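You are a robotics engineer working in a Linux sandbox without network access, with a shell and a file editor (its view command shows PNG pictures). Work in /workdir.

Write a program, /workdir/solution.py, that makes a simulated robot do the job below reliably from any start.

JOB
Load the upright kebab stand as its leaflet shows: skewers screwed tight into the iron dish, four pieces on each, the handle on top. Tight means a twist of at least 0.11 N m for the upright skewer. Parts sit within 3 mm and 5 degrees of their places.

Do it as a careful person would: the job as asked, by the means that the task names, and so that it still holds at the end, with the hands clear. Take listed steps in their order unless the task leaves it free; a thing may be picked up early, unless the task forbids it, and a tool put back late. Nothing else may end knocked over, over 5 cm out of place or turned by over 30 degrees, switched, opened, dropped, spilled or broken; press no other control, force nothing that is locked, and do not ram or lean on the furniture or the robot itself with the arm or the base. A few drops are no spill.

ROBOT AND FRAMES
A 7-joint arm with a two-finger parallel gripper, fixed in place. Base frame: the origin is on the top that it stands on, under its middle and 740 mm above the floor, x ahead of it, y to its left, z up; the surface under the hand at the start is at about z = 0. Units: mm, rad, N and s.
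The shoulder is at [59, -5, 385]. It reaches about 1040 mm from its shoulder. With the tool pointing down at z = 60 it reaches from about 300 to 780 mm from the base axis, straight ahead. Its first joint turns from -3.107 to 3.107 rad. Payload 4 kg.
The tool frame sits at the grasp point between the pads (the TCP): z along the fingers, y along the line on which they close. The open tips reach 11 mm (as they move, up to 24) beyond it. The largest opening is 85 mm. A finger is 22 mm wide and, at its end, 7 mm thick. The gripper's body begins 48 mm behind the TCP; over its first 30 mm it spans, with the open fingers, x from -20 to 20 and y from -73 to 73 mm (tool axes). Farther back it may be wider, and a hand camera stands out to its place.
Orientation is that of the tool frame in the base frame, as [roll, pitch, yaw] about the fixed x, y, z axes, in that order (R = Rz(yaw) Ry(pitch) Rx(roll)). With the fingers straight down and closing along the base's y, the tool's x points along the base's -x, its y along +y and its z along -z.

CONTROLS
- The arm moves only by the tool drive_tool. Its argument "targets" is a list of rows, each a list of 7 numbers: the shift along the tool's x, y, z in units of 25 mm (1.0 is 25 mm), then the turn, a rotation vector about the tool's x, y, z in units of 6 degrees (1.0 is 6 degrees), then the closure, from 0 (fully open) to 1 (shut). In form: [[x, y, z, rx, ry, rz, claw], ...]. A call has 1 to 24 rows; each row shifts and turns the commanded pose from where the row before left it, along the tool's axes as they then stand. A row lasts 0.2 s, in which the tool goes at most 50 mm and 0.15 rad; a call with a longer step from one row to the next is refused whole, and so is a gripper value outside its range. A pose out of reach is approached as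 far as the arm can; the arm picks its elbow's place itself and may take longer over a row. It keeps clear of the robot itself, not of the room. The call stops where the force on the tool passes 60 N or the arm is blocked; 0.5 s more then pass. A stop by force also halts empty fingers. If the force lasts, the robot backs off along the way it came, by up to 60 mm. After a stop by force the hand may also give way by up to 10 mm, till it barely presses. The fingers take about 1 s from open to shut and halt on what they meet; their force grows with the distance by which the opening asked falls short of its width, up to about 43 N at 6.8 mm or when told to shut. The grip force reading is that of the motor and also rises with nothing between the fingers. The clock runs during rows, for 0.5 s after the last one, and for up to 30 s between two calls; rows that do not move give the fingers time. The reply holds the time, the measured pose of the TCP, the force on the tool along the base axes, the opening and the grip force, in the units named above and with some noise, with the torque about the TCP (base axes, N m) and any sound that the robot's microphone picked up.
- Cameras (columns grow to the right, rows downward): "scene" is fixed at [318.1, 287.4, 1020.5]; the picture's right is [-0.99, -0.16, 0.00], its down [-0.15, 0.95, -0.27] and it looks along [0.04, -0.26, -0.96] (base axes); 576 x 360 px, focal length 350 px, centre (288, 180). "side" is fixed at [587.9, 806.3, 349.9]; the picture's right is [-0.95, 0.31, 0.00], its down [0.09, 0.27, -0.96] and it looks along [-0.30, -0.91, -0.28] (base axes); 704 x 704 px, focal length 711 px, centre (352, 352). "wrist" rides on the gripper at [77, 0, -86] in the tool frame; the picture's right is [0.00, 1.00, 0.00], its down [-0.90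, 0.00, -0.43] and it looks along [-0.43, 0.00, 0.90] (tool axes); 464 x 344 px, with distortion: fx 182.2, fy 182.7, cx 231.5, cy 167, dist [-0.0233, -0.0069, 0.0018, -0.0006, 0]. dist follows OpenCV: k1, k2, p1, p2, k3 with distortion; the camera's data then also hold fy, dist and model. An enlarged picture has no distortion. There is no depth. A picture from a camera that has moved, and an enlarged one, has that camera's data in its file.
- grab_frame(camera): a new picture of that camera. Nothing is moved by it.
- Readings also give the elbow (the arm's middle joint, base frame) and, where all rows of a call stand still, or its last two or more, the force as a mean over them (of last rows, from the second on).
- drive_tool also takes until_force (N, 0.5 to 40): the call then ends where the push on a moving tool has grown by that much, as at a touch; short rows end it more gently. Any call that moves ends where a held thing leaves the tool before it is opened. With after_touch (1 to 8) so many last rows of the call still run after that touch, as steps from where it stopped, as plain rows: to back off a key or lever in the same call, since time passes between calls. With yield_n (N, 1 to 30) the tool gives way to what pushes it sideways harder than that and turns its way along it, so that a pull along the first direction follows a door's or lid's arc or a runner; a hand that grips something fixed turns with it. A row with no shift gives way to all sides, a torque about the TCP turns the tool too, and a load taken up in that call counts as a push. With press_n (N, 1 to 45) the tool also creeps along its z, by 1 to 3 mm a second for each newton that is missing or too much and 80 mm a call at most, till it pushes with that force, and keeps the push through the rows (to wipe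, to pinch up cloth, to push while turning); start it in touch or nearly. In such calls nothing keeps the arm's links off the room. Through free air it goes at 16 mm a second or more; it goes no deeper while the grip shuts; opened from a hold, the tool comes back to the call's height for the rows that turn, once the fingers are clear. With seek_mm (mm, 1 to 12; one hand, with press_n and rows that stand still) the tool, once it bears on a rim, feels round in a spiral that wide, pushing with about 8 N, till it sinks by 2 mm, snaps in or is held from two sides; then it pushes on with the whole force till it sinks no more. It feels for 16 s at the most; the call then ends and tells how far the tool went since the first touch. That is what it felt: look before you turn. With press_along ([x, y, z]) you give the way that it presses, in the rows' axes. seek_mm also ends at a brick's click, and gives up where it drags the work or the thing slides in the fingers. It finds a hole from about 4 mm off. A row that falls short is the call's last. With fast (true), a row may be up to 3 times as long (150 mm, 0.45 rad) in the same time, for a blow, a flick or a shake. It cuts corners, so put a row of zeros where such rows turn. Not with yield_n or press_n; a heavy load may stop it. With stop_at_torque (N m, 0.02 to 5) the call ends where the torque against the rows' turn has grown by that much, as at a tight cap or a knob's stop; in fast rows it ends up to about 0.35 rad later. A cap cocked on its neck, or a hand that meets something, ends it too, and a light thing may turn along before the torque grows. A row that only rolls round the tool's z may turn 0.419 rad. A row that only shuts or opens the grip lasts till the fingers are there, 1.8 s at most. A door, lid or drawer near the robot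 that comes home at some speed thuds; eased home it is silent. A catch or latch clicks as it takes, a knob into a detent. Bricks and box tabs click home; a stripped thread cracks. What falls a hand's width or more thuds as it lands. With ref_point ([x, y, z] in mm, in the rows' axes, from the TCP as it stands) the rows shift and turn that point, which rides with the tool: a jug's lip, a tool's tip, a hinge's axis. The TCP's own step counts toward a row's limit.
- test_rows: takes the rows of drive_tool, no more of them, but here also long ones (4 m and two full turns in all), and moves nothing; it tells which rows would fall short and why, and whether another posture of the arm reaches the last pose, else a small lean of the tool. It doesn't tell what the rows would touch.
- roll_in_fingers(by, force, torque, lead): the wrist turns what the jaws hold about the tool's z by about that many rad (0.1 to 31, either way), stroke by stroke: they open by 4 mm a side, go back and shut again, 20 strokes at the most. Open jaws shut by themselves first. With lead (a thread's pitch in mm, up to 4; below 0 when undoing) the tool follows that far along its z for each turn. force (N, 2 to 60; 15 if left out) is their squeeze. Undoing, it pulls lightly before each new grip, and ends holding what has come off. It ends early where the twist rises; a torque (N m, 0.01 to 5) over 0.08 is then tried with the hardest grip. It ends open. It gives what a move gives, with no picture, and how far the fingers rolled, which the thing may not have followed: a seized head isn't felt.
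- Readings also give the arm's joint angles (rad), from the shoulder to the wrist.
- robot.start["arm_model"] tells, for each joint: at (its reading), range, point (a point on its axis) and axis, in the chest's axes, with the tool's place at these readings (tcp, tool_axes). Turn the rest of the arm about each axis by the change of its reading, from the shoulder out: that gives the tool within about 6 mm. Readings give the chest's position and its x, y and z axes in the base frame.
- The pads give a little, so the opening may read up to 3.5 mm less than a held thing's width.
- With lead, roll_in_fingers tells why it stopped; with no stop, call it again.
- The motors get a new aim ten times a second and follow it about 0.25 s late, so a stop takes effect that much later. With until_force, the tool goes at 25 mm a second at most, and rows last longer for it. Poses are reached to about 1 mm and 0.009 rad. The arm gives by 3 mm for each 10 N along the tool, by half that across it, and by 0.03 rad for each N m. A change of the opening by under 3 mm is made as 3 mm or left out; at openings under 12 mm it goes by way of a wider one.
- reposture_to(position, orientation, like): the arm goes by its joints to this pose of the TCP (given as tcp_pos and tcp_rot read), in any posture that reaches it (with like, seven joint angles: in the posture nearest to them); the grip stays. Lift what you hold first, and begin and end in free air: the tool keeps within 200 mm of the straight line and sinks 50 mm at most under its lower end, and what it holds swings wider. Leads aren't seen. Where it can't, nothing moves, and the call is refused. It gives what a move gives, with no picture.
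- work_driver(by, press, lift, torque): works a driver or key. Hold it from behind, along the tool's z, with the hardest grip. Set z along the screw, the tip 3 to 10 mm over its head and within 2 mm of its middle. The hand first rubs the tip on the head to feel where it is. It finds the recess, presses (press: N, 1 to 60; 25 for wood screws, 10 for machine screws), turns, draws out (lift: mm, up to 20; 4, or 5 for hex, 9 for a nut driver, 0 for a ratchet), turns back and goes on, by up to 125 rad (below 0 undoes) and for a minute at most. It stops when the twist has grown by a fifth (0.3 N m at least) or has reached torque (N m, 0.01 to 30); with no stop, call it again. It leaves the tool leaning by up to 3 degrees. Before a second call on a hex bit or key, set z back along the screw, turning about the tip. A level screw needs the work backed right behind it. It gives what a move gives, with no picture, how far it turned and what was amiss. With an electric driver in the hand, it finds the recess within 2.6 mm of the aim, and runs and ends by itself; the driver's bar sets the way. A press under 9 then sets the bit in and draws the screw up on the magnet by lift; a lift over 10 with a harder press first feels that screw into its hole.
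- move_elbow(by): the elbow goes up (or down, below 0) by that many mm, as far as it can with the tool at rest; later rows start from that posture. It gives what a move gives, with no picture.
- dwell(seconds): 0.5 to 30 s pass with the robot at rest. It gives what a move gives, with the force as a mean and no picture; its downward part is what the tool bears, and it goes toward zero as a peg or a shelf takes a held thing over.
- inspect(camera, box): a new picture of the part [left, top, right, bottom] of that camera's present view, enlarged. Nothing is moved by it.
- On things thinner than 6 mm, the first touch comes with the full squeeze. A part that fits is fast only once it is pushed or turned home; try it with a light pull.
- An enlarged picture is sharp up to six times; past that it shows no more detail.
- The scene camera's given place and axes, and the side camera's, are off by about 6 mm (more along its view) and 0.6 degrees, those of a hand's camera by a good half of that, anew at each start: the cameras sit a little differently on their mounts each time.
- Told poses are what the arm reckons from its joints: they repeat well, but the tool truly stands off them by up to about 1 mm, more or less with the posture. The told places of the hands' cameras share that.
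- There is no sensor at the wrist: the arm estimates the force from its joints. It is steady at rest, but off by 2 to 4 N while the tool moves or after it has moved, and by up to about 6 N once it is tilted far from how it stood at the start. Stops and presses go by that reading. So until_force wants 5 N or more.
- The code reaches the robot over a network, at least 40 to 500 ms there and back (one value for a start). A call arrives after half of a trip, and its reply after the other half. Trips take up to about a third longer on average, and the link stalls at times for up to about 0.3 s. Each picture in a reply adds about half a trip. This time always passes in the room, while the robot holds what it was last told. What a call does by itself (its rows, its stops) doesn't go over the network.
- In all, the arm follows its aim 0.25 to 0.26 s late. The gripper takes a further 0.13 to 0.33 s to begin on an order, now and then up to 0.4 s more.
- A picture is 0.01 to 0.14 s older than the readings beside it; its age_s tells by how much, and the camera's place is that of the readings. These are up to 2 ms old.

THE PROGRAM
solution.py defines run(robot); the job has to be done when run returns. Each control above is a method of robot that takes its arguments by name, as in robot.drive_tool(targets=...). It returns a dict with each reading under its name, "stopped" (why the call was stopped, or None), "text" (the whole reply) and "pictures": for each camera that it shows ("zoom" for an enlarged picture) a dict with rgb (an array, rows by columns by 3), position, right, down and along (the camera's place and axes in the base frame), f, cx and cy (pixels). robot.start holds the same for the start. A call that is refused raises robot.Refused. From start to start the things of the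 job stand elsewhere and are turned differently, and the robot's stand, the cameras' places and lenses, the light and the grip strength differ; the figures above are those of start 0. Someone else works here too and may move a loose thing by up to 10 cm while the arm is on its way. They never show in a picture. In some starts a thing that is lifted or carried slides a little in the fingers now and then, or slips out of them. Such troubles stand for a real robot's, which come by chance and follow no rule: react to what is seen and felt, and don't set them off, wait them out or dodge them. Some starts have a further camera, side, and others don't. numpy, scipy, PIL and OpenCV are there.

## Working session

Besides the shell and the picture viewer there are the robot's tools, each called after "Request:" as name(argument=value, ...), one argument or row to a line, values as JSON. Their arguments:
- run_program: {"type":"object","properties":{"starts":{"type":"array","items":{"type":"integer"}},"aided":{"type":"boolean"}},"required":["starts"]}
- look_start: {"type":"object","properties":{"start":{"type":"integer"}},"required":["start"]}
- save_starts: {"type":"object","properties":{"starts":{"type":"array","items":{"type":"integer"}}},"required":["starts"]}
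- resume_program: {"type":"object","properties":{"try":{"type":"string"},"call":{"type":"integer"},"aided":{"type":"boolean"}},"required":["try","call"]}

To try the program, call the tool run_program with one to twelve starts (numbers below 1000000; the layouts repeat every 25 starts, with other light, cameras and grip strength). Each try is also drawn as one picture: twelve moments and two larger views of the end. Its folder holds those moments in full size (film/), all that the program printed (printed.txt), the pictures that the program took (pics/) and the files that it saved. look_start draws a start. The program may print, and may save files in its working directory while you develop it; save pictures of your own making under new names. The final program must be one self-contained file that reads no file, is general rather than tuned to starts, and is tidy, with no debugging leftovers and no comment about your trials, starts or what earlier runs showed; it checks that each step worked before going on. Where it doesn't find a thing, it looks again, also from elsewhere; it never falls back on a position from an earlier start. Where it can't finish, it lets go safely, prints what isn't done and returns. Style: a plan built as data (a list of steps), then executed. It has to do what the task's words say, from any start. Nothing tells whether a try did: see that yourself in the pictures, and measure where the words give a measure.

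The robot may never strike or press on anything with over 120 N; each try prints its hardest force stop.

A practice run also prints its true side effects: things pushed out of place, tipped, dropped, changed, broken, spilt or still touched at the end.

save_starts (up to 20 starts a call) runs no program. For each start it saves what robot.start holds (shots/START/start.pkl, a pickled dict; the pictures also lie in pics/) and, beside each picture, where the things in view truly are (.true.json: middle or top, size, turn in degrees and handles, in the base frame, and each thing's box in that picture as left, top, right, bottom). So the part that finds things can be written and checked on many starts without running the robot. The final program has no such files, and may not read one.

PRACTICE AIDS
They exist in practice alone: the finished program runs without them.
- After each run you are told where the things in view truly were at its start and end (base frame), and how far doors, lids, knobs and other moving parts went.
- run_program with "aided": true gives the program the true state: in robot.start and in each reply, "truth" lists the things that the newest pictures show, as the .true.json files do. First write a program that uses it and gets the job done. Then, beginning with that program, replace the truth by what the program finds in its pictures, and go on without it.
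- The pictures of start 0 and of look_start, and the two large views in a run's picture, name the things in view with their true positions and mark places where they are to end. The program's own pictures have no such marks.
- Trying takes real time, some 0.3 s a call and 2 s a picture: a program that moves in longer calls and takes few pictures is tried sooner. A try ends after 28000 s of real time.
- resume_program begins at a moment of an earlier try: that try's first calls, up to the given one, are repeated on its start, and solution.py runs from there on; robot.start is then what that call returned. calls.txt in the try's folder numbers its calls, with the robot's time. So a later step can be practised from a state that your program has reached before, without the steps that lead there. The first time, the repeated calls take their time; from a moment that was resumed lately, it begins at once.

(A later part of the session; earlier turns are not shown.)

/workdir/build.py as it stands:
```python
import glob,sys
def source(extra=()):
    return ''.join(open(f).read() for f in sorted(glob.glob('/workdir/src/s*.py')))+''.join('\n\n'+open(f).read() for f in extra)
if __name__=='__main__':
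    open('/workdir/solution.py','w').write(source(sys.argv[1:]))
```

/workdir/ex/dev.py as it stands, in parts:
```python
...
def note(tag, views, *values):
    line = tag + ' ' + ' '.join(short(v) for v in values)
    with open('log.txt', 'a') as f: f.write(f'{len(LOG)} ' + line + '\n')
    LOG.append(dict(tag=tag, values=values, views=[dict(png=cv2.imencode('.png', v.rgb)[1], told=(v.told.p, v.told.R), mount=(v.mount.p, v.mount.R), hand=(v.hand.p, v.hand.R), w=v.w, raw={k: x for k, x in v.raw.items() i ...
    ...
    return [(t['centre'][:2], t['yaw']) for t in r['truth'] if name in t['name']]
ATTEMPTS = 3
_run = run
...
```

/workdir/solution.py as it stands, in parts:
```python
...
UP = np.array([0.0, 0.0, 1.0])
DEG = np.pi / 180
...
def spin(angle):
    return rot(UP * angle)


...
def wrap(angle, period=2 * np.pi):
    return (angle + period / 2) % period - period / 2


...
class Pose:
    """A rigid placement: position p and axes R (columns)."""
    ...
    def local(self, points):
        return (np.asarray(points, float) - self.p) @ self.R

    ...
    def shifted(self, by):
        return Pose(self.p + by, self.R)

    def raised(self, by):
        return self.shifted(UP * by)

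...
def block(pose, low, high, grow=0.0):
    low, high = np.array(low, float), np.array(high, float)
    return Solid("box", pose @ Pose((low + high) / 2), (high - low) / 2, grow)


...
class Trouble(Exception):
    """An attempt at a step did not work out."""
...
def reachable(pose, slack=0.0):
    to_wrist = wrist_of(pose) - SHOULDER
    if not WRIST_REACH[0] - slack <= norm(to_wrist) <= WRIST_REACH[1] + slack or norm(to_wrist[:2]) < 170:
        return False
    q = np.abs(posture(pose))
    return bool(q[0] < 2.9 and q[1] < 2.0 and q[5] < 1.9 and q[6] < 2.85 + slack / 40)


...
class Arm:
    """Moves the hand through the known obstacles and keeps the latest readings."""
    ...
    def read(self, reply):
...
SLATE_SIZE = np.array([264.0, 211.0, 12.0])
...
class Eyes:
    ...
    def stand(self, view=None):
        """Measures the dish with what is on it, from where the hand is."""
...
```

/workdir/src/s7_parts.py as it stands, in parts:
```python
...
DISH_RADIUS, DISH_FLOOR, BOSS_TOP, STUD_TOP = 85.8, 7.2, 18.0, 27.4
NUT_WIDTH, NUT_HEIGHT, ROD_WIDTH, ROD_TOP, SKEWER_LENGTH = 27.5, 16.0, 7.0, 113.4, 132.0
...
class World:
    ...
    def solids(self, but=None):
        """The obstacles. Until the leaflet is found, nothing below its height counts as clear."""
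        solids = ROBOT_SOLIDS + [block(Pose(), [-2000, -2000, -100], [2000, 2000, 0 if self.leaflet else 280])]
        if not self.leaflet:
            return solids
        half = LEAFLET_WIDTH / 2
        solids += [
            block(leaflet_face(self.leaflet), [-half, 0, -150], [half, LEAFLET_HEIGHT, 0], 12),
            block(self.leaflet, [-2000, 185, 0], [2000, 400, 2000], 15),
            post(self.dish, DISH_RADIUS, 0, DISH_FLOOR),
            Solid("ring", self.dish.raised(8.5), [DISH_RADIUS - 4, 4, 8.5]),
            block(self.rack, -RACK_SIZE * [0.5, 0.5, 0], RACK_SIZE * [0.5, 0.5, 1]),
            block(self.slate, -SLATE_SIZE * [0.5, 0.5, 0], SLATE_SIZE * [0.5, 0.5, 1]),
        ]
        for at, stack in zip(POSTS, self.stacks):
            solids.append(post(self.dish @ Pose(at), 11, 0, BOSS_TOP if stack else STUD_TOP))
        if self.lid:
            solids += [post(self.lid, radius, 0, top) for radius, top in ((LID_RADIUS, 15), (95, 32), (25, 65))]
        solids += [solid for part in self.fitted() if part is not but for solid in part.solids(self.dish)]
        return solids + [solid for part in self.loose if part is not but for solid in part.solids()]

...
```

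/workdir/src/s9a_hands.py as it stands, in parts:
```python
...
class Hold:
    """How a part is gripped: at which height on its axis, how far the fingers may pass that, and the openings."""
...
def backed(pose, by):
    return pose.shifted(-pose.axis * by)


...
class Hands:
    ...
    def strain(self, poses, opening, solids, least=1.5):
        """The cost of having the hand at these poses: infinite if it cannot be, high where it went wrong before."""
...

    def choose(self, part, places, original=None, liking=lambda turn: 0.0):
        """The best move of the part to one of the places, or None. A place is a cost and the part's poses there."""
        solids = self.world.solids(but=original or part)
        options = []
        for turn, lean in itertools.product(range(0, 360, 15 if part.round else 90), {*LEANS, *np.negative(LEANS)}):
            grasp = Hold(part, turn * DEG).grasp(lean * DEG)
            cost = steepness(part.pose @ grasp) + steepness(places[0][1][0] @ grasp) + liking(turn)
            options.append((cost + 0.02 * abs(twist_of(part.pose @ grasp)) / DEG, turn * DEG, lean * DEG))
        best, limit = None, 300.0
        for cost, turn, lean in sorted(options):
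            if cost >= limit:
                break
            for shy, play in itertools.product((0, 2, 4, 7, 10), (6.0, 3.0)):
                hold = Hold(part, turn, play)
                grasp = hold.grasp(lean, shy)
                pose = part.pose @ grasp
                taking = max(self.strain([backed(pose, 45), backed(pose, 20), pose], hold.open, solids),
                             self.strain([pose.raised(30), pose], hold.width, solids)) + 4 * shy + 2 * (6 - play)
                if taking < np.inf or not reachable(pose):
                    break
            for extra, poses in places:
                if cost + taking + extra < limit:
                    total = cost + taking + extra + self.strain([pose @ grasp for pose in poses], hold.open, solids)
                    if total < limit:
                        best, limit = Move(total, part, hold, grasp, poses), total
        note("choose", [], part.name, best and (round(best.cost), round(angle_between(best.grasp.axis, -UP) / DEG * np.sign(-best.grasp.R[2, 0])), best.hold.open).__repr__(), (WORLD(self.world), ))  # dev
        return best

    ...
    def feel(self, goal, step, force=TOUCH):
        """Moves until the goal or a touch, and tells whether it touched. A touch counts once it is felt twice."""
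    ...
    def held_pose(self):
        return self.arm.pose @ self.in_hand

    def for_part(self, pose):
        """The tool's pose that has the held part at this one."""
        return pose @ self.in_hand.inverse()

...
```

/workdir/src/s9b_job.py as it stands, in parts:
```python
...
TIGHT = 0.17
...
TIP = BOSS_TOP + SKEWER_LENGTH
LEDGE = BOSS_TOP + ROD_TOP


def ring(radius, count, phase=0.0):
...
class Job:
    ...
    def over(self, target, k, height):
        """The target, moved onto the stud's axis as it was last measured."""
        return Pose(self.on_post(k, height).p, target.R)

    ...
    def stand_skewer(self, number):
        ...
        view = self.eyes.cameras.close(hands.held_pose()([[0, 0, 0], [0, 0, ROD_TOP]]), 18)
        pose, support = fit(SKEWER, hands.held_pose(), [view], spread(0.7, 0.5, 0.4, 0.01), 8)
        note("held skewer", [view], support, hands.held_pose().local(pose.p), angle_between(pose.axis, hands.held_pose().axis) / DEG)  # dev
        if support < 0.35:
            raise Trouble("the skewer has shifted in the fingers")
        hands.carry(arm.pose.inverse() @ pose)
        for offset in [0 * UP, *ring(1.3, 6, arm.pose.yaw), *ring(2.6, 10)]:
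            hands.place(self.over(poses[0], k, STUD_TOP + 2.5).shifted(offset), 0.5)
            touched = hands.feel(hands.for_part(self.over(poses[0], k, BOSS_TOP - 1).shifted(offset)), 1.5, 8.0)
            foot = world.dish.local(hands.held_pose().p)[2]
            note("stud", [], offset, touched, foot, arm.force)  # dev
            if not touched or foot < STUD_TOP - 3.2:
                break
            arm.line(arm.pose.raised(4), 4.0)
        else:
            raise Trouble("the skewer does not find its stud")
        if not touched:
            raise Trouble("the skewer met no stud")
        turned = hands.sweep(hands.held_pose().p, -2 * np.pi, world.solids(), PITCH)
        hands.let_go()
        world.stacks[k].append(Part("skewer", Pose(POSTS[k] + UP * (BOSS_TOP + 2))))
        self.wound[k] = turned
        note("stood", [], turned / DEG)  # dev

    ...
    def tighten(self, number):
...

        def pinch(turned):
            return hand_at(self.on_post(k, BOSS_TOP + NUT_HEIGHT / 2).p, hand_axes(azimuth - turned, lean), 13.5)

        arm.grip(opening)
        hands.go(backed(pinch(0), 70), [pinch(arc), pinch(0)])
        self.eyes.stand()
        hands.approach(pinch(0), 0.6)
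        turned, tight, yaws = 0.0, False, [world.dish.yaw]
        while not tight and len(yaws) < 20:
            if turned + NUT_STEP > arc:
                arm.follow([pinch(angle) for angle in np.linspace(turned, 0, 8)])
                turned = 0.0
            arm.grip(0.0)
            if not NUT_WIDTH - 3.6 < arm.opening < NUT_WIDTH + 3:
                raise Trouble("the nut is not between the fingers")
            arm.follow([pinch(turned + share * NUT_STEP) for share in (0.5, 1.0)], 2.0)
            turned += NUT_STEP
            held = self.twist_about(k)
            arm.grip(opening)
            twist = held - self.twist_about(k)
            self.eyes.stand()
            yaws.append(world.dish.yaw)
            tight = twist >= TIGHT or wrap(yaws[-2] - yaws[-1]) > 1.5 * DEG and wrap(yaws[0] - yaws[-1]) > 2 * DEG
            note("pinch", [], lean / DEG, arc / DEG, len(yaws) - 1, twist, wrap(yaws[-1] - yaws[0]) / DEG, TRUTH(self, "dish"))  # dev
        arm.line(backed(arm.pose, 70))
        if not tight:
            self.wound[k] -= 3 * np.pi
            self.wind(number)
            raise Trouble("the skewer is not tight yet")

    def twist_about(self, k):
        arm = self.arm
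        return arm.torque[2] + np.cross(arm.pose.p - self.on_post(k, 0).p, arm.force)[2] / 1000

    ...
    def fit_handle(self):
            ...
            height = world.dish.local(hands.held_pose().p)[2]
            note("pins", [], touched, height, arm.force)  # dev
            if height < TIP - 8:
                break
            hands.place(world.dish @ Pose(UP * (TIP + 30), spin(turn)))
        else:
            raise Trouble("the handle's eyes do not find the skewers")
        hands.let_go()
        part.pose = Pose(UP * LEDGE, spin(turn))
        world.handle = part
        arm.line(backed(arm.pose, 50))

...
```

```bash
cd /workdir && python - <<'E'
import re
def sub(f,a,b,n=1):
    s=open(f).read(); assert s.count(a)>=1,(f,a); open(f,'w').write(s.replace(a,b,n))
sub('src/s9b_job.py','''            touched = hands.feel(hands.for_part(self.over(poses[0], k, BOSS_TOP - 1).shifted(offset)), 1.5, 8.0)
            foot = world.dish.local(hands.held_pose().p)[2]
            note("stud", [], offset, touched, foot, arm.force)  # dev
            if not touched or foot < STUD_TOP - 3.2:
                break
''','''            hands.feel(hands.for_part(self.over(poses[0], k, BOSS_TOP - 1).shifted(offset)), 1.5, 8.0)
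            foot = world.dish.local(hands.held_pose().p)[2]
            note("stud", [], offset, foot, arm.force)  # dev
            if foot < STUD_TOP - 3.2:
                break
''')
sub('src/s9b_job.py','''        if not touched:
            raise Trouble("the skewer met no stud")
''','''        if foot < BOSS_TOP + 1:
            raise Trouble("the skewer met no stud")
''')
sub('src/s9b_job.py','''        turned, tight, yaws = 0.0, False, [world.dish.yaw]
''','''        turned, tight, yaws, twists = 0.0, False, [world.dish.yaw], []
''')
sub('src/s9b_job.py','''            twist = held - self.twist_about(k)
            self.eyes.stand()
            yaws.append(world.dish.yaw)
            tight = twist >= TIGHT or wrap(yaws[-2] - yaws[-1]) > 1.5 * DEG and wrap(yaws[0] - yaws[-1]) > 2 * DEG
            note("pinch", [], lean / DEG, arc / DEG, len(yaws) - 1, twist, wrap''','''            twists.append(held - self.twist_about(k))
            self.eyes.stand()
            yaws.append(world.dish.yaw)
            dish_follows = wrap(yaws[-2] - yaws[-1]) > 1.5 * DEG and wrap(yaws[0] - yaws[-1]) > 2 * DEG
            tight = dish_follows or sum(twist >= TIGHT for twist in twists[-3:]) >= 2
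            note("pinch", [], lean / DEG, arc / DEG, len(yaws) - 1, twists[-1], wrap''')
sub('src/s9b_job.py','LEDGE = BOSS_TOP + ROD_TOP\n','LEDGE = BOSS_TOP + ROD_TOP\nHANDLE_SEAT = LEDGE + 1.0\n')
sub('src/s9b_job.py','part.pose = Pose(UP * LEDGE, spin(turn))','part.pose = Pose(UP * HANDLE_SEAT, spin(turn))')
sub('src/s7_parts.py','''            block(self.slate, -SLATE_SIZE * [0.5, 0.5, 0], SLATE_SIZE * [0.5, 0.5, 1]),
''','''            block(self.slate, (SLATE_SIZE + 5) * [-0.5, -0.5, 0], (SLATE_SIZE + [5, 5, 0]) * [0.5, 0.5, 1]),
''')
sub('src/s9a_hands.py','''            for shy, play in itertools.product((0, 2, 4, 7, 10), (6.0, 3.0)):
                hold = Hold(part, turn, play)
                grasp = hold.grasp(lean, shy)
                pose = part.pose @ grasp
                taking = max(self.strain([backed(pose, 45), backed(pose, 20), pose], hold.open, solids),
                             self.strain([pose.raised(30), pose], hold.width, solids)) + 4 * shy + 2 * (6 - play)
                if taking < np.inf or not reachable(pose):
                    break
            for extra, poses in places:''','''            taking, hold, grasp = self.taking(part, turn, lean, solids)
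            for extra, poses in places:''')
sub('src/s9a_hands.py','''    def choose(self, part''','''    def taking(self, part, turn, lean, solids):
        """The cheapest hold on the part from this direction: its cost, the hold and the tool's pose on the part."""
        best = (np.inf, None, None)
        for shy, play in itertools.product((0, 2, 4, 7, 10), (6.0, 3.0)):
            hold = Hold(part, turn, play)
            grasp, cost = hold.grasp(lean, shy), 4 * shy + 2 * (6 - play)
            pose = part.pose @ grasp
            if cost < best[0]:
                cost += max(self.strain([backed(pose, 45), backed(pose, 20), pose], hold.open, solids),
                            self.strain([pose.raised(30), pose], hold.width, solids))
                best = min(best, (cost, hold, grasp), key=lambda option: option[0])
        return best

    def choose(self, part''')
sub('ex/dev.py','ATTEMPTS = 3','''ATTEMPTS = 4
_read = Arm.read
USUAL = {'t','tcp_pos','tcp_rot','contact_force','mean force','wrist_torque','width','grasp_force','joint angles','stopped','text','pictures','elbow','chest position','chest axes','arm_model','truth'}
def _reading(self, reply):
    extra = {k: v for k, v in reply.items() if k not in USUAL}
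    if extra or any(w in reply.get('text', '') for w in ('sound', 'thud', 'click', 'crack', 'heard')): note('EXTRA', [], str(extra)[:200], [l for l in reply.get('text', '').splitlines() if any(w in l for w in ('sound', 'thud', 'click', 'crack', 'heard'))])
    if reply['stopped'] and 'changed by as much' not in reply['stopped']: note('STOP', [], reply['stopped'][:200])
    return _read(self, reply)
Arm.read = _reading''')
E
python build.py ex/dev.py && python -c "import ast;ast.parse(open('solution.py').read())"
```

```text
(no output)
```

Request:
run_program(
  starts=[201,203,204,205,206,208,210,211,212,213,221,222],
)

```text
start 201: the program ran to its end; ended at 1425 s after 798 calls; force stops 3, the hardest at 71 N; side effects: none; picture: runs/021_start201/film.png
truly, at the start (base frame, mm): iron drip dish middle [620.0, -105.0, 14.0], turned 152.0 degrees; orange tikka cube middle [530.0, 113.0, 14.0], turned 124.0 degrees; orange tikka cube middle [405.0, 210.0, 14.0], turned -144.0 degrees; orange tikka cube middle [453.0, -140.0, 14.0], turned 22.0 degrees; onion chunk middle [506.0, -219.0, 9.0], turned -4.0 degrees; onion chunk middle [352.0, -215.0, 9.0], turned -54.0 degrees; onion chunk middle [480.0, 186.0, 9.0], turned -84.0 degrees; green tikka cube middle [444.0, 55.0, 26.0], turned -108.0 degrees; green tikka cube middle [262.0, 47.0, 14.0], turned 44.0 degrees; green tikka cube middle [331.0, 136.0, 16.0], turned 45.0 degrees; paneer cube middle [433.0, -195.0, 10.0], turned 38.0 degrees; paneer cube middle [554.0, 32.0, 22.0], turned 157.0 degrees; paneer cube middle [283.0, -140.0, 10.0], turned -20.0 degrees; three-armed handle middle [859.0, -325.0, 16.0], turned -93.0 degrees; upright skewer middle [603.0, -438.0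, 80.0], turned -23.0 degrees; upright skewer middle [631.0, -374.0, 80.0], turned -23.0 degrees
truly, at the end (base frame, mm): iron drip dish middle [621.0, -103.0, 14.0], turned 142.0 degrees; orange tikka cube middle [592.0, -141.0, 48.0], turned -39.0 degrees; orange tikka cube middle [604.0, -59.0, 48.0], turned -68.0 degrees; orange tikka cube middle [669.0, -109.0, 48.0], turned -7.0 degrees; onion chunk middle [604.0, -60.0, 71.0], turned 105.0 degrees; onion chunk middle [592.0, -140.0, 71.0], turned -100.0 degrees; onion chunk middle [668.0, -109.0, 71.0], turned -86.0 degrees; green tikka cube middle [668.0, -110.0, 94.0], turned 172.0 degrees; green tikka cube middle [603.0, -60.0, 94.0], turned 112.0 degrees; green tikka cube middle [593.0, -140.0, 94.0], turned 141.0 degrees; paneer cube middle [604.0, -60.0, 117.0], turned 113.0 degrees; paneer cube middle [668.0, -110.0, 117.0], turned 83.0 degrees; paneer cube middle [593.0, -141.0, 117.0], turned -128.0 degrees; three-armed handle middle [633.0, -105.0, 148.0], turned -98.0 degrees; upright skewer middle [604.0, -60.0, 84.0], turned 80.0 degrees; upright skewer middle [593.0, -140.0, 84.0], turned -90.0 degrees
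stand skewer 3 on its stud: the skewer has shifted in the fingers
thread the orange piece on skewer 3: the orange did not come up
The kebab stand is loaded.
real 1133 cpu 38

start 203: the program ran to its end; ended at 1391 s after 877 calls; force stops 0; side effects: none; picture: runs/021_start203/film.png
truly, at the start (base frame, mm): iron drip dish middle [325.0, 232.0, 14.0], turned -87.0 degrees; orange tikka cube middle [141.0, 477.0, 14.0], turned -116.0 degrees; orange tikka cube middle [490.0, 570.0, 14.0], turned 77.0 degrees; orange tikka cube middle [112.0, 560.0, 14.0], turned 77.0 degrees; onion chunk middle [156.0, 340.0, 9.0], turned -111.0 degrees; onion chunk middle [279.0, 598.0, 14.0], turned -2.0 degrees; onion chunk middle [281.0, 472.0, 21.0], turned -174.0 degrees; green tikka cube middle [176.0, 570.0, 26.0], turned 41.0 degrees; green tikka cube middle [337.0, 522.0, 26.0], turned 116.0 degrees; green tikka cube middle [356.0, 600.0, 16.0], turned -84.0 degrees; paneer cube middle [212.0, 407.0, 22.0], turned -41.0 degrees; paneer cube middle [418.0, 607.0, 10.0], turned 128.0 degrees; paneer cube middle [293.0, 381.0, 22.0], turned -29.0 degrees; three-armed handle middle [346.0, -85.0, 16.0], turned 24.0 degrees; upright skewer middle [222.0, 32.0, 80.0], turned -77.0 degrees; upright skewer middle [290.0, 48.0, 80.0], turned -77.0 degrees
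truly, at the end (base frame, mm): iron drip dish middle [325.0, 230.0, 14.0], turned -94.0 degrees; orange tikka cube middle [299.0, 190.0, 48.0], turned 57.0 degrees; orange tikka cube middle [304.0, 272.0, 48.0], turned 114.0 degrees; orange tikka cube middle [372.0, 227.0, 48.0], turned -4.0 degrees; onion chunk middle [304.0, 272.0, 71.0], turned 91.0 degrees; onion chunk middle [299.0, 190.0, 71.0], turned -123.0 degrees; onion chunk middle [372.0, 227.0, 71.0], turned -165.0 degrees; green tikka cube middle [372.0, 227.0, 94.0], turned -4.0 degrees; green tikka cube middle [300.0, 191.0, 94.0], turned 55.0 degrees; green tikka cube middle [304.0, 271.0, 94.0], turned 115.0 degrees; paneer cube middle [212.0, 407.0, 22.0], turned -41.0 degrees; paneer cube middle [299.0, 190.0, 117.0], turned -34.0 degrees; paneer cube middle [293.0, 381.0, 22.0], turned -29.0 degrees; three-armed handle middle [346.0, -85.0, 16.0], turned 24.0 degrees; upright skewer middle [372.0, 227.0, 84.0], turned -86.0 degrees; upright skewer middle [304.0, 272.0, 84.0], turned 38.0 degrees
thread the orange piece on skewer 3: the orange is not between the fingers
thread the onion piece on skewer 1: the onion is not between the fingers
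thread the paneer piece on skewer 2: no paneer piece is in sight
thread the paneer piece on skewer 2: no paneer piece is in sight
thread the paneer piece on skewer 2: no paneer piece is in sight
thread the paneer piece on skewer 2: no paneer piece is in sight
Not done: thread the paneer piece on skewer 2; thread the paneer piece on skewer 3; put the handle on; see that the handle is down; take the hand away
real 1095 cpu 48

start 204: the program ran to its end; ended at 1335 s after 742 calls; force stops 0; side effects: none; picture: runs/021_start204/film.png
truly, at the start (base frame, mm): iron drip dish middle [278.0, -273.0, 14.0], turned -178.0 degrees; orange tikka cube middle [611.0, -116.0, 14.0], turned -30.0 degrees; orange tikka cube middle [468.0, -167.0, 26.0], turned 176.0 degrees; orange tikka cube middle [326.0, -139.0, 14.0], turned 75.0 degrees; onion chunk middle [654.0, -201.0, 9.0], turned -17.0 degrees; onion chunk middle [511.0, -284.0, 21.0], turned 60.0 degrees; onion chunk middle [538.0, -468.0, 9.0], turned 105.0 degrees; green tikka cube middle [665.0, -318.0, 16.0], turned -96.0 degrees; green tikka cube middle [421.0, -96.0, 14.0], turned 91.0 degrees; green tikka cube middle [532.0, -404.0, 26.0], turned -66.0 degrees; paneer cube middle [550.0, -107.0, 10.0], turned -147.0 degrees; paneer cube middle [391.0, -438.0, 10.0], turned 118.0 degrees; paneer cube middle [530.0, -164.0, 22.0], turned 127.0 degrees; three-armed handle middle [-33.0, -395.0, 16.0], turned -84.0 degrees; upright skewer middle [102.0, -194.0, 80.0], turned 167.0 degrees; upright skewer middle [87.0, -262.0, 80.0], turned 167.0 degrees
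truly, at the end (base frame, mm): iron drip dish middle [275.0, -272.0, 14.0], turned 178.0 degrees; orange tikka cube middle [273.0, -319.0, 48.0], turned -179.0 degrees; orange tikka cube middle [316.0, -250.0, 48.0], turned -153.0 degrees; orange tikka cube middle [235.0, -247.0, 48.0], turned 147.0 degrees; onion chunk middle [315.0, -249.0, 71.0], turned 16.0 degrees; onion chunk middle [235.0, -247.0, 71.0], turned -63.0 degrees; onion chunk middle [274.0, -319.0, 71.0], turned 23.0 degrees; green tikka cube middle [316.0, -249.0, 94.0], turned -61.0 degrees; green tikka cube middle [273.0, -318.0, 94.0], turned -3.0 degrees; green tikka cube middle [235.0, -247.0, 94.0], turned 58.0 degrees; paneer cube middle [316.0, -249.0, 117.0], turned -151.0 degrees; paneer cube middle [234.0, -246.0, 117.0], turned -31.0 degrees; paneer cube middle [273.0, -319.0, 117.0], turned -1.0 degrees; three-armed handle middle [285.0, -266.0, 148.0], turned -62.0 degrees; upright skewer middle [273.0, -319.0, 84.0], turned 96.0 degrees; upright skewer middle [316.0, -249.0, 84.0], turned -160.0 degrees
thread the paneer piece on skewer 3: the paneer is not between the fingers
The kebab stand is loaded.
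real 1031 cpu 39

start 205: the program ran to its end; ended at 178 s after 100 calls; force stops 0; side effects: none; picture: runs/021_start205/film.png
truly, at the start (base frame, mm): iron drip dish middle [220.0, -212.0, 14.0], turned -172.0 degrees; orange tikka cube middle [471.0, -245.0, 26.0], turned -173.0 degrees; orange tikka cube middle [393.0, -68.0, 14.0], turned -107.0 degrees; orange tikka cube middle [339.0, -362.0, 14.0], turned 30.0 degrees; onion chunk middle [358.0, -200.0, 15.0], turned -117.0 degrees; onion chunk middle [472.0, -100.0, 15.0], turned 51.0 degrees; onion chunk middle [534.0, -70.0, 9.0], turned -73.0 degrees; green tikka cube middle [356.0, -137.0, 17.0], turned 178.0 degrees; green tikka cube middle [302.0, -55.0, 14.0], turned 122.0 degrees; green tikka cube middle [530.0, -408.0, 14.0], turned -152.0 degrees; paneer cube middle [373.0, -267.0, 22.0], turned 63.0 degrees; paneer cube middle [604.0, -140.0, 10.0], turned -79.0 degrees; paneer cube middle [245.0, -392.0, 10.0], turned 67.0 degrees; three-armed handle middle [-69.0, -298.0, 16.0], turned -77.0 degrees; upright skewer middle [65.0, -175.0, 80.0], turned -180.0 degrees; upright skewer middle [65.0, -245.0, 80.0], turned -180.0 degrees
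truly, at the end (base frame, mm): iron drip dish middle [220.0, -212.0, 14.0], turned -172.0 degrees; orange tikka cube middle [471.0, -245.0, 26.0], turned -173.0 degrees; orange tikka cube middle [393.0, -68.0, 14.0], turned -107.0 degrees; orange tikka cube middle [339.0, -362.0, 14.0], turned 30.0 degrees; onion chunk middle [358.0, -200.0, 15.0], turned -117.0 degrees; onion chunk middle [472.0, -100.0, 15.0], turned 51.0 degrees; onion chunk middle [534.0, -70.0, 9.0], turned -73.0 degrees; green tikka cube middle [356.0, -137.0, 17.0], turned 178.0 degrees; green tikka cube middle [302.0, -55.0, 14.0], turned 122.0 degrees; green tikka cube middle [530.0, -408.0, 14.0], turned -152.0 degrees; paneer cube middle [373.0, -267.0, 22.0], turned 63.0 degrees; paneer cube middle [604.0, -140.0, 10.0], turned -79.0 degrees; paneer cube middle [245.0, -392.0, 10.0], turned 67.0 degrees; three-armed handle middle [-69.0, -298.0, 16.0], turned -77.0 degrees; upright skewer middle [65.0, -175.0, 80.0], turned -180.0 degrees; upright skewer middle [65.0, -245.0, 80.0], turned -180.0 degrees
calibrate the hand camera on the dish: the dish does not fit its pictures
calibrate the hand camera on the dish: the dish does not fit its pictures
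calibrate the hand camera on the dish: the dish does not fit its pictures
calibrate the hand camera on the dish: the dish does not fit its pictures
Not done: calibrate the hand camera on the dish; map the loose parts; stand skewer 1 on its stud; run skewer 1 down its thread; tighten skewer 1; stand skewer 2 on its stud; run skewer 2 down its thread; tighten skewer 2; stand skewer 3 on its stud; run skewer 3 down its thread; tighten skewer 3; thread the orange piece on skewer 1; thread the orange piece on skewer 2; thread the orange piece on skewer 3; thread the onion piece on skewer 1; thread the onion piece on skewer 2; thread the onion piece on skewer 3; thread the green piece on skewer 1; thread the green piece on skewer 2; thread the green piece on skewer 3; thread the paneer piece on skewer 1; thread the paneer piece on skewer 2; thread the paneer piece on skewer 3; put the handle on; see that the handle is down; take the hand away
real 144 cpu 35

start 206: the program ran to its end; ended at 1281 s after 732 calls; force stops 0; side effects: none; picture: runs/021_start206/film.png
truly, at the start (base frame, mm): iron drip dish middle [362.0, -543.0, 14.0], turned 179.0 degrees; orange tikka cube middle [244.0, -194.0, 26.0], turned 158.0 degrees; orange tikka cube middle [236.0, -487.0, 14.0], turned 157.0 degrees; orange tikka cube middle [141.0, -235.0, 17.0], turned 53.0 degrees; onion chunk middle [437.0, -136.0, 9.0], turned 142.0 degrees; onion chunk middle [138.0, -440.0, 9.0], turned -178.0 degrees; onion chunk middle [108.0, -359.0, 9.0], turned 130.0 degrees; green tikka cube middle [451.0, -263.0, 14.0], turned 131.0 degrees; green tikka cube middle [275.0, -304.0, 26.0], turned 172.0 degrees; green tikka cube middle [115.0, -298.0, 14.0], turned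 -47.0 degrees; paneer cube middle [443.0, -202.0, 14.0], turned 81.0 degrees; paneer cube middle [453.0, -421.0, 10.0], turned -146.0 degrees; paneer cube middle [336.0, -402.0, 10.0], turned 42.0 degrees; three-armed handle middle [118.0, -794.0, 16.0], turned -43.0 degrees; upright skewer middle [238.0, -689.0, 80.0], turned -89.0 degrees; upright skewer middle [308.0, -687.0, 80.0], turned -89.0 degrees
truly, at the end (base frame, mm): iron drip dish middle [363.0, -543.0, 14.0], turned 169.0 degrees; orange tikka cube middle [354.0, -590.0, 48.0], turned -14.0 degrees; orange tikka cube middle [407.0, -528.0, 48.0], turned 108.0 degrees; orange tikka cube middle [327.0, -513.0, 48.0], turned 136.0 degrees; onion chunk middle [407.0, -529.0, 71.0], turned 154.0 degrees; onion chunk middle [353.0, -590.0, 71.0], turned 72.0 degrees; onion chunk middle [327.0, -512.0, 71.0], turned -90.0 degrees; green tikka cube middle [328.0, -512.0, 94.0], turned -132.0 degrees; green tikka cube middle [354.0, -590.0, 94.0], turned 77.0 degrees; green tikka cube middle [408.0, -528.0, 94.0], turned -71.0 degrees; paneer cube middle [372.0, -252.0, 22.0], turned -5.0 degrees; paneer cube middle [453.0, -421.0, 10.0], turned -146.0 degrees; paneer cube middle [338.0, -402.0, 10.0], turned 39.0 degrees; three-armed handle middle [118.0, -794.0, 16.0], turned -43.0 degrees; upright skewer middle [354.0, -589.0, 84.0], turned -172.0 degrees; upright skewer middle [407.0, -528.0, 84.0], turned -75.0 degrees
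thread the orange piece on skewer 2: the orange did not come up
thread the onion piece on skewer 2: the onion is not between the fingers
thread the paneer piece on skewer 1: the paneer is not between the fingers
thread the paneer piece on skewer 1: the paneer is not between the fingers
thread the paneer piece on skewer 1: the paneer is not between the fingers
thread the paneer piece on skewer 1: the paneer did not come up
Not done: thread the paneer piece on skewer 1; thread the paneer piece on skewer 2; thread the paneer piece on skewer 3; put the handle on; see that the handle is down; take the hand away
real 1003 cpu 42

start 208: the program ran to its end; ended at 1163 s after 700 calls; force stops 0; side effects: none; picture: runs/021_start208/film.png
truly, at the start (base frame, mm): iron drip dish middle [415.0, 12.0, 14.0], turned -135.0 degrees; orange tikka cube middle [500.0, 131.0, 26.0], turned -154.0 degrees; orange tikka cube middle [565.0, 351.0, 14.0], turned 140.0 degrees; orange tikka cube middle [339.0, 204.0, 14.0], turned 131.0 degrees; onion chunk middle [725.0, 42.0, 9.0], turned -42.0 degrees; onion chunk middle [687.0, 132.0, 21.0], turned 18.0 degrees; onion chunk middle [392.0, 168.0, 9.0], turned -157.0 degrees; green tikka cube middle [432.0, 281.0, 14.0], turned -150.0 degrees; green tikka cube middle [601.0, 247.0, 26.0], turned -151.0 degrees; green tikka cube middle [651.0, 211.0, 26.0], turned -92.0 degrees; paneer cube middle [554.0, -11.0, 10.0], turned -44.0 degrees; paneer cube middle [481.0, 310.0, 10.0], turned -91.0 degrees; paneer cube middle [530.0, 217.0, 22.0], turned 154.0 degrees; three-armed handle middle [86.0, -186.0, 16.0], turned 131.0 degrees; upright skewer middle [257.0, -88.0, 80.0], turned -125.0 degrees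; upright skewer middle [314.0, -128.0, 80.0], turned -125.0 degrees
truly, at the end (base frame, mm): iron drip dish middle [414.0, 13.0, 14.0], turned -137.0 degrees; orange tikka cube middle [368.0, 2.0, 48.0], turned 104.0 degrees; orange tikka cube middle [426.0, 58.0, 48.0], turned 164.0 degrees; orange tikka cube middle [447.0, -21.0, 48.0], turned 44.0 degrees; onion chunk middle [426.0, 58.0, 71.0], turned 26.0 degrees; onion chunk middle [368.0, 3.0, 71.0], turned -53.0 degrees; onion chunk middle [446.0, -20.0, 71.0], turned 152.0 degrees; green tikka cube middle [369.0, 2.0, 94.0], turned 104.0 degrees; green tikka cube middle [428.0, 58.0, 94.0], turned -105.0 degrees; green tikka cube middle [447.0, -21.0, 94.0], turned -135.0 degrees; paneer cube middle [427.0, 59.0, 117.0], turned -16.0 degrees; paneer cube middle [446.0, -21.0, 117.0], turned -135.0 degrees; paneer cube middle [368.0, 3.0, 117.0], turned 15.0 degrees; three-armed handle middle [402.0, 10.0, 148.0], turned 103.0 degrees; upright skewer middle [446.0, -21.0, 84.0], turned -171.0 degrees; upright skewer middle [427.0, 58.0, 84.0], turned -52.0 degrees
thread the onion piece on skewer 3: the onion is not between the fingers
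put the handle on: the handle has shifted in the fingers
The kebab stand is loaded.
real 921 cpu 40

start 210: the program ran to its end; ended at 1273 s after 712 calls; force stops 0; side effects: none; picture: runs/021_start210/film.png
truly, at the start (base frame, mm): iron drip dish middle [254.0, 173.0, 14.0], turned -81.0 degrees; orange tikka cube middle [410.0, 424.0, 26.0], turned -32.0 degrees; orange tikka cube middle [126.0, 315.0, 14.0], turned -1.0 degrees; orange tikka cube middle [250.0, 482.0, 26.0], turned -76.0 degrees; onion chunk middle [232.0, 348.0, 21.0], turned -161.0 degrees; onion chunk middle [317.0, 498.0, 21.0], turned 89.0 degrees; onion chunk middle [157.0, 553.0, 9.0], turned 19.0 degrees; green tikka cube middle [448.0, 375.0, 17.0], turned -160.0 degrees; green tikka cube middle [440.0, 245.0, 14.0], turned -73.0 degrees; green tikka cube middle [450.0, 574.0, 14.0], turned -50.0 degrees; paneer cube middle [481.0, 455.0, 10.0], turned 127.0 degrees; paneer cube middle [127.0, 393.0, 10.0], turned 57.0 degrees; paneer cube middle [291.0, 385.0, 22.0], turned 80.0 degrees; three-armed handle middle [234.0, -157.0, 16.0], turned -125.0 degrees; upright skewer middle [255.0, -8.0, 80.0], turned -87.0 degrees; upright skewer middle [325.0, -5.0, 80.0], turned -87.0 degrees
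truly, at the end (base frame, mm): iron drip dish middle [254.0, 170.0, 14.0], turned -90.0 degrees; orange tikka cube middle [301.0, 170.0, 48.0], turned -90.0 degrees; orange tikka cube middle [230.0, 211.0, 48.0], turned 120.0 degrees; orange tikka cube middle [231.0, 129.0, 48.0], turned -119.0 degrees; onion chunk middle [230.0, 210.0, 71.0], turned -50.0 degrees; onion chunk middle [230.0, 130.0, 71.0], turned 50.0 degrees; onion chunk middle [301.0, 170.0, 71.0], turned 26.0 degrees; green tikka cube middle [231.0, 129.0, 94.0], turned 150.0 degrees; green tikka cube middle [301.0, 170.0, 94.0], turned -91.0 degrees; green tikka cube middle [230.0, 210.0, 94.0], turned 31.0 degrees; paneer cube middle [301.0, 170.0, 117.0], turned 88.0 degrees; paneer cube middle [230.0, 211.0, 117.0], turned -151.0 degrees; paneer cube middle [231.0, 129.0, 117.0], turned 60.0 degrees; three-armed handle middle [248.0, 180.0, 148.0], turned 31.0 degrees; upright skewer middle [301.0, 170.0, 84.0], turned -84.0 degrees; upright skewer middle [230.0, 211.0, 84.0], turned 33.0 degrees
The kebab stand is loaded.
real 1010 cpu 39

start 211: the program ran to its end; ended at 1182 s after 716 calls; force stops 0; side effects: none; picture: runs/021_start211/film.png
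truly, at the start (base frame, mm): iron drip dish middle [383.0, -4.0, 14.0], turned -139.0 degrees; orange tikka cube middle [555.0, 269.0, 26.0], turned -81.0 degrees; orange tikka cube middle [444.0, -137.0, 14.0], turned 141.0 degrees; orange tikka cube middle [712.0, 211.0, 14.0], turned -54.0 degrees; onion chunk middle [472.0, 325.0, 9.0], turned -33.0 degrees; onion chunk middle [704.0, 64.0, 9.0], turned -111.0 degrees; onion chunk middle [351.0, 170.0, 9.0], turned 97.0 degrees; green tikka cube middle [542.0, 101.0, 26.0], turned -173.0 degrees; green tikka cube middle [599.0, -40.0, 14.0], turned 83.0 degrees; green tikka cube middle [600.0, 153.0, 26.0], turned -17.0 degrees; paneer cube middle [450.0, 158.0, 22.0], turned 44.0 degrees; paneer cube middle [496.0, -95.0, 10.0], turned 36.0 degrees; paneer cube middle [755.0, 176.0, 10.0], turned 15.0 degrees; three-armed handle middle [268.0, -292.0, 16.0], turned 63.0 degrees; upright skewer middle [268.0, -127.0, 80.0], turned -134.0 degrees; upright skewer middle [318.0, -176.0, 80.0], turned -134.0 degrees
truly, at the end (base frame, mm): iron drip dish middle [381.0, -6.0, 14.0], turned -145.0 degrees; orange tikka cube middle [334.0, -10.0, 48.0], turned -172.0 degrees; orange tikka cube middle [409.0, -44.0, 48.0], turned 125.0 degrees; orange tikka cube middle [401.0, 37.0, 48.0], turned -25.0 degrees; onion chunk middle [402.0, 36.0, 71.0], turned 35.0 degrees; onion chunk middle [335.0, -10.0, 71.0], turned 153.0 degrees; onion chunk middle [409.0, -45.0, 71.0], turned 31.0 degrees; green tikka cube middle [402.0, 36.0, 94.0], turned -117.0 degrees; green tikka cube middle [408.0, -45.0, 94.0], turned 34.0 degrees; green tikka cube middle [334.0, -9.0, 94.0], turned 94.0 degrees; paneer cube middle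 [335.0, -10.0, 117.0], turned -85.0 degrees; paneer cube middle [409.0, -45.0, 117.0], turned 35.0 degrees; paneer cube middle [401.0, 37.0, 117.0], turned 65.0 degrees; three-armed handle middle [370.0, -7.0, 148.0], turned 95.0 degrees; upright skewer middle [408.0, -44.0, 84.0], turned 171.0 degrees; upright skewer middle [401.0, 37.0, 84.0], turned -68.0 degrees
The kebab stand is loaded.
real 895 cpu 37

start 212: the program ran to its end; ended at 1523 s after 961 calls; force stops 53, the hardest at 77 N; side effects: none; picture: runs/021_start212/film.png
truly, at the start (base frame, mm): iron drip dish middle [313.0, 227.0, 14.0], turned -2.0 degrees; orange tikka cube middle [444.0, 238.0, 14.0], turned 152.0 degrees; orange tikka cube middle [482.0, 472.0, 14.0], turned 34.0 degrees; orange tikka cube middle [350.0, 466.0, 26.0], turned -157.0 degrees; onion chunk middle [187.0, 602.0, 9.0], turned -81.0 degrees; onion chunk middle [182.0, 344.0, 9.0], turned 65.0 degrees; onion chunk middle [341.0, 578.0, 21.0], turned 175.0 degrees; green tikka cube middle [428.0, 544.0, 26.0], turned -13.0 degrees; green tikka cube middle [414.0, 370.0, 26.0], turned 16.0 degrees; green tikka cube middle [266.0, 611.0, 14.0], turned -72.0 degrees; paneer cube middle [123.0, 569.0, 10.0], turned 64.0 degrees; paneer cube middle [294.0, 470.0, 22.0], turned -90.0 degrees; paneer cube middle [441.0, 293.0, 10.0], turned 34.0 degrees; three-armed handle middle [235.0, -65.0, 16.0], turned 140.0 degrees; upright skewer middle [232.0, 59.0, 80.0], turned -83.0 degrees; upright skewer middle [302.0, 67.0, 80.0], turned -83.0 degrees
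truly, at the end (base frame, mm): iron drip dish middle [305.0, 225.0, 14.0], turned -9.0 degrees; orange tikka cube middle [312.0, 271.0, 48.0], turned 169.0 degrees; orange tikka cube middle [341.0, 195.0, 48.0], turned -41.0 degrees; orange tikka cube middle [260.0, 209.0, 48.0], turned 111.0 degrees; onion chunk middle [342.0, 195.0, 71.0], turned -122.0 degrees; onion chunk middle [313.0, 271.0, 71.0], turned 146.0 degrees; onion chunk middle [261.0, 208.0, 71.0], turned 98.0 degrees; green tikka cube middle [342.0, 196.0, 94.0], turned -130.0 degrees; green tikka cube middle [312.0, 271.0, 94.0], turned 80.0 degrees; green tikka cube middle [261.0, 209.0, 94.0], turned 111.0 degrees; paneer cube middle [341.0, 196.0, 117.0], turned -40.0 degrees; paneer cube middle [261.0, 208.0, 117.0], turned 110.0 degrees; paneer cube middle [312.0, 271.0, 117.0], turned 80.0 degrees; three-armed handle middle [294.0, 221.0, 148.0], turned 110.0 degrees; upright skewer middle [313.0, 271.0, 84.0], turned -8.0 degrees; upright skewer middle [341.0, 195.0, 84.0], turned -123.0 degrees
find the dish, the leaflet, the rack and the slate: the hand did not arrive (stopped in row 2: the arm was blocked (arm near the robot's body); the commanded pose is now the measured one)
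find the dish, the leaflet, the rack and the slate: the hand did not arrive (stopped in row 2: the arm was blocked (arm near the robot's body); the commanded pose is now the measured one)
stand skewer 1 on its stud: the skewer met no stud
stand skewer 3 on its stud: the skewer does not find its stud
The kebab stand is loaded.
real 1290 cpu 43

start 213: the program ran to its end; ended at 1313 s after 807 calls; force stops 0; side effects: none; picture: runs/021_start213/film.png
truly, at the start (base frame, mm): iron drip dish middle [262.0, 224.0, 14.0], turned -95.0 degrees; orange tikka cube middle [259.0, 558.0, 26.0], turned -167.0 degrees; orange tikka cube middle [102.0, 419.0, 14.0], turned -109.0 degrees; orange tikka cube middle [422.0, 267.0, 14.0], turned -157.0 degrees; onion chunk middle [104.0, 542.0, 9.0], turned 38.0 degrees; onion chunk middle [312.0, 378.0, 21.0], turned 102.0 degrees; onion chunk middle [197.0, 577.0, 21.0], turned 31.0 degrees; green tikka cube middle [316.0, 604.0, 14.0], turned -131.0 degrees; green tikka cube middle [422.0, 605.0, 14.0], turned 86.0 degrees; green tikka cube middle [347.0, 520.0, 26.0], turned -75.0 degrees; paneer cube middle [408.0, 332.0, 10.0], turned -175.0 degrees; paneer cube middle [446.0, 480.0, 10.0], turned -167.0 degrees; paneer cube middle [123.0, 309.0, 10.0], turned 167.0 degrees; three-armed handle middle [287.0, -107.0, 16.0], turned -108.0 degrees; upright skewer middle [276.0, 32.0, 80.0], turned -92.0 degrees; upright skewer middle [346.0, 30.0, 80.0], turned -92.0 degrees
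truly, at the end (base frame, mm): iron drip dish middle [260.0, 229.0, 14.0], turned -111.0 degrees; orange tikka cube middle [253.0, 276.0, 48.0], turned -81.0 degrees; orange tikka cube middle [224.0, 200.0, 48.0], turned 130.0 degrees; orange tikka cube middle [304.0, 212.0, 48.0], turned 159.0 degrees; onion chunk middle [304.0, 212.0, 71.0], turned 14.0 degrees; onion chunk middle [223.0, 200.0, 71.0], turned -47.0 degrees; onion chunk middle [253.0, 275.0, 71.0], turned 128.0 degrees; green tikka cube middle [304.0, 212.0, 94.0], turned 160.0 degrees; green tikka cube middle [252.0, 275.0, 94.0], turned 100.0 degrees; green tikka cube middle [224.0, 200.0, 94.0], turned 130.0 degrees; paneer cube middle [224.0, 200.0, 117.0], turned 131.0 degrees; paneer cube middle [304.0, 213.0, 117.0], turned 161.0 degrees; paneer cube middle [252.0, 276.0, 117.0], turned -170.0 degrees; three-armed handle middle [271.0, 225.0, 148.0], turned -111.0 degrees; upright skewer middle [304.0, 212.0, 84.0], turned -109.0 degrees; upright skewer middle [253.0, 275.0, 84.0], turned 7.0 degrees
thread the orange piece on skewer 3: the orange did not come up
thread the onion piece on skewer 3: the hand did not arrive (stopped in row 6: the held thing left the tool; the commanded pose is now the measured one)
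thread the green piece on skewer 3: the hand did not arrive (stopped in row 8: the held thing left the tool; the commanded pose is now the measured one)
The kebab stand is loaded.
real 1078 cpu 44

start 221: the program ran to its end; ended at 29 s after 10 calls; force stops 0; side effects: none; picture: runs/021_start221/film.png
truly, at the start (base frame, mm): iron drip dish middle [571.0, -190.0, 14.0], turned 134.0 degrees; orange tikka cube middle [477.0, 69.0, 26.0], turned -112.0 degrees; orange tikka cube middle [301.0, -153.0, 14.0], turned 179.0 degrees; orange tikka cube middle [598.0, -4.0, 14.0], turned -124.0 degrees; onion chunk middle [354.0, 43.0, 21.0], turned -101.0 degrees; onion chunk middle [535.0, 152.0, 9.0], turned -159.0 degrees; onion chunk middle [382.0, -139.0, 21.0], turned -30.0 degrees; green tikka cube middle [491.0, -49.0, 26.0], turned -32.0 degrees; green tikka cube middle [648.0, -71.0, 14.0], turned 13.0 degrees; green tikka cube middle [361.0, 123.0, 26.0], turned 2.0 degrees; paneer cube middle [394.0, -74.0, 22.0], turned -53.0 degrees; paneer cube middle [264.0, 53.0, 13.0], turned -170.0 degrees; paneer cube middle [411.0, -216.0, 10.0], turned -144.0 degrees; three-armed handle middle [874.0, -334.0, 16.0], turned -169.0 degrees; upright skewer middle [616.0, -370.0, 80.0], turned -54.0 degrees; upright skewer middle [672.0, -328.0, 80.0], turned -54.0 degrees
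truly, at the end (base frame, mm): iron drip dish middle [571.0, -190.0, 14.0], turned 134.0 degrees; orange tikka cube middle [477.0, 69.0, 26.0], turned -112.0 degrees; orange tikka cube middle [301.0, -153.0, 14.0], turned 179.0 degrees; orange tikka cube middle [598.0, -4.0, 14.0], turned -124.0 degrees; onion chunk middle [354.0, 43.0, 21.0], turned -101.0 degrees; onion chunk middle [535.0, 152.0, 9.0], turned -159.0 degrees; onion chunk middle [382.0, -139.0, 21.0], turned -30.0 degrees; green tikka cube middle [491.0, -49.0, 26.0], turned -32.0 degrees; green tikka cube middle [648.0, -71.0, 14.0], turned 13.0 degrees; green tikka cube middle [361.0, 123.0, 26.0], turned 2.0 degrees; paneer cube middle [394.0, -74.0, 22.0], turned -53.0 degrees; paneer cube middle [264.0, 53.0, 13.0], turned -170.0 degrees; paneer cube middle [411.0, -216.0, 10.0], turned -144.0 degrees; three-armed handle middle [874.0, -334.0, 16.0], turned -169.0 degrees; upright skewer middle [616.0, -370.0, 80.0], turned -54.0 degrees; upright skewer middle [672.0, -328.0, 80.0], turned -54.0 degrees
find the dish, the leaflet, the rack and the slate: the dish, the leaflet, the rack or the slate is not in sight
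find the dish, the leaflet, the rack and the slate: the dish, the leaflet, the rack or the slate is not in sight
find the dish, the leaflet, the rack and the slate: the dish, the leaflet, the rack or the slate is not in sight
find the dish, the leaflet, the rack and the slate: the dish, the leaflet, the rack or the slate is not in sight
Not done: find the dish, the leaflet, the rack and the slate; calibrate the hand camera on the dish; map the loose parts; stand skewer 1 on its stud; run skewer 1 down its thread; tighten skewer 1; stand skewer 2 on its stud; run skewer 2 down its thread; tighten skewer 2; stand skewer 3 on its stud; run skewer 3 down its thread; tighten skewer 3; thread the orange piece on skewer 1; thread the orange piece on skewer 2; thread the orange piece on skewer 3; thread the onion piece on skewer 1; thread the onion piece on skewer 2; thread the onion piece on skewer 3; thread the green piece on skewer 1; thread the green piece on skewer 2; thread the green piece on skewer 3; thread the paneer piece on skewer 1; thread the paneer piece on skewer 2; thread the paneer piece on skewer 3; put the handle on; see that the handle is down; take the hand away
real 20 cpu 3

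start 222: the program ran to its end; ended at 1294 s after 718 calls; force stops 0; side effects: none; picture: runs/021_start222/film.png
truly, at the start (base frame, mm): iron drip dish middle [522.0, 351.0, 14.0], turned 164.0 degrees; orange tikka cube middle [311.0, 420.0, 26.0], turned 144.0 degrees; orange tikka cube middle [323.0, 206.0, 26.0], turned 63.0 degrees; orange tikka cube middle [260.0, 421.0, 26.0], turned -4.0 degrees; onion chunk middle [171.0, 319.0, 21.0], turned 38.0 degrees; onion chunk middle [176.0, 390.0, 21.0], turned -151.0 degrees; onion chunk middle [205.0, 464.0, 9.0], turned -129.0 degrees; green tikka cube middle [134.0, 457.0, 14.0], turned -18.0 degrees; green tikka cube middle [284.0, 104.0, 14.0], turned 43.0 degrees; green tikka cube middle [406.0, 96.0, 14.0], turned -11.0 degrees; paneer cube middle [453.0, 132.0, 10.0], turned -96.0 degrees; paneer cube middle [221.0, 111.0, 10.0], turned -156.0 degrees; paneer cube middle [378.0, 420.0, 22.0], turned -165.0 degrees; three-armed handle middle [859.0, 363.0, 16.0], turned -18.0 degrees; upright skewer middle [726.0, 151.0, 80.0], turned 15.0 degrees; upright skewer middle [708.0, 219.0, 80.0], turned 15.0 degrees
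truly, at the end (base frame, mm): iron drip dish middle [514.0, 358.0, 14.0], turned 147.0 degrees; orange tikka cube middle [489.0, 318.0, 48.0], turned 58.0 degrees; orange tikka cube middle [561.0, 355.0, 48.0], turned -6.0 degrees; orange tikka cube middle [492.0, 400.0, 48.0], turned 116.0 degrees; onion chunk middle [561.0, 355.0, 71.0], turned 39.0 degrees; onion chunk middle [493.0, 400.0, 71.0], turned 53.0 degrees; onion chunk middle [488.0, 318.0, 71.0], turned 102.0 degrees; green tikka cube middle [560.0, 355.0, 94.0], turned -94.0 degrees; green tikka cube middle [493.0, 399.0, 94.0], turned 117.0 degrees; green tikka cube middle [488.0, 319.0, 94.0], turned 146.0 degrees; paneer cube middle [492.0, 400.0, 117.0], turned -63.0 degrees; paneer cube middle [560.0, 355.0, 117.0], turned 178.0 degrees; paneer cube middle [488.0, 318.0, 117.0], turned 148.0 degrees; three-armed handle middle [525.0, 357.0, 148.0], turned -93.0 degrees; upright skewer middle [492.0, 400.0, 84.0], turned 133.0 degrees; upright skewer middle [561.0, 355.0, 84.0], turned 12.0 degrees
The kebab stand is loaded.
real 1047 cpu 38
```

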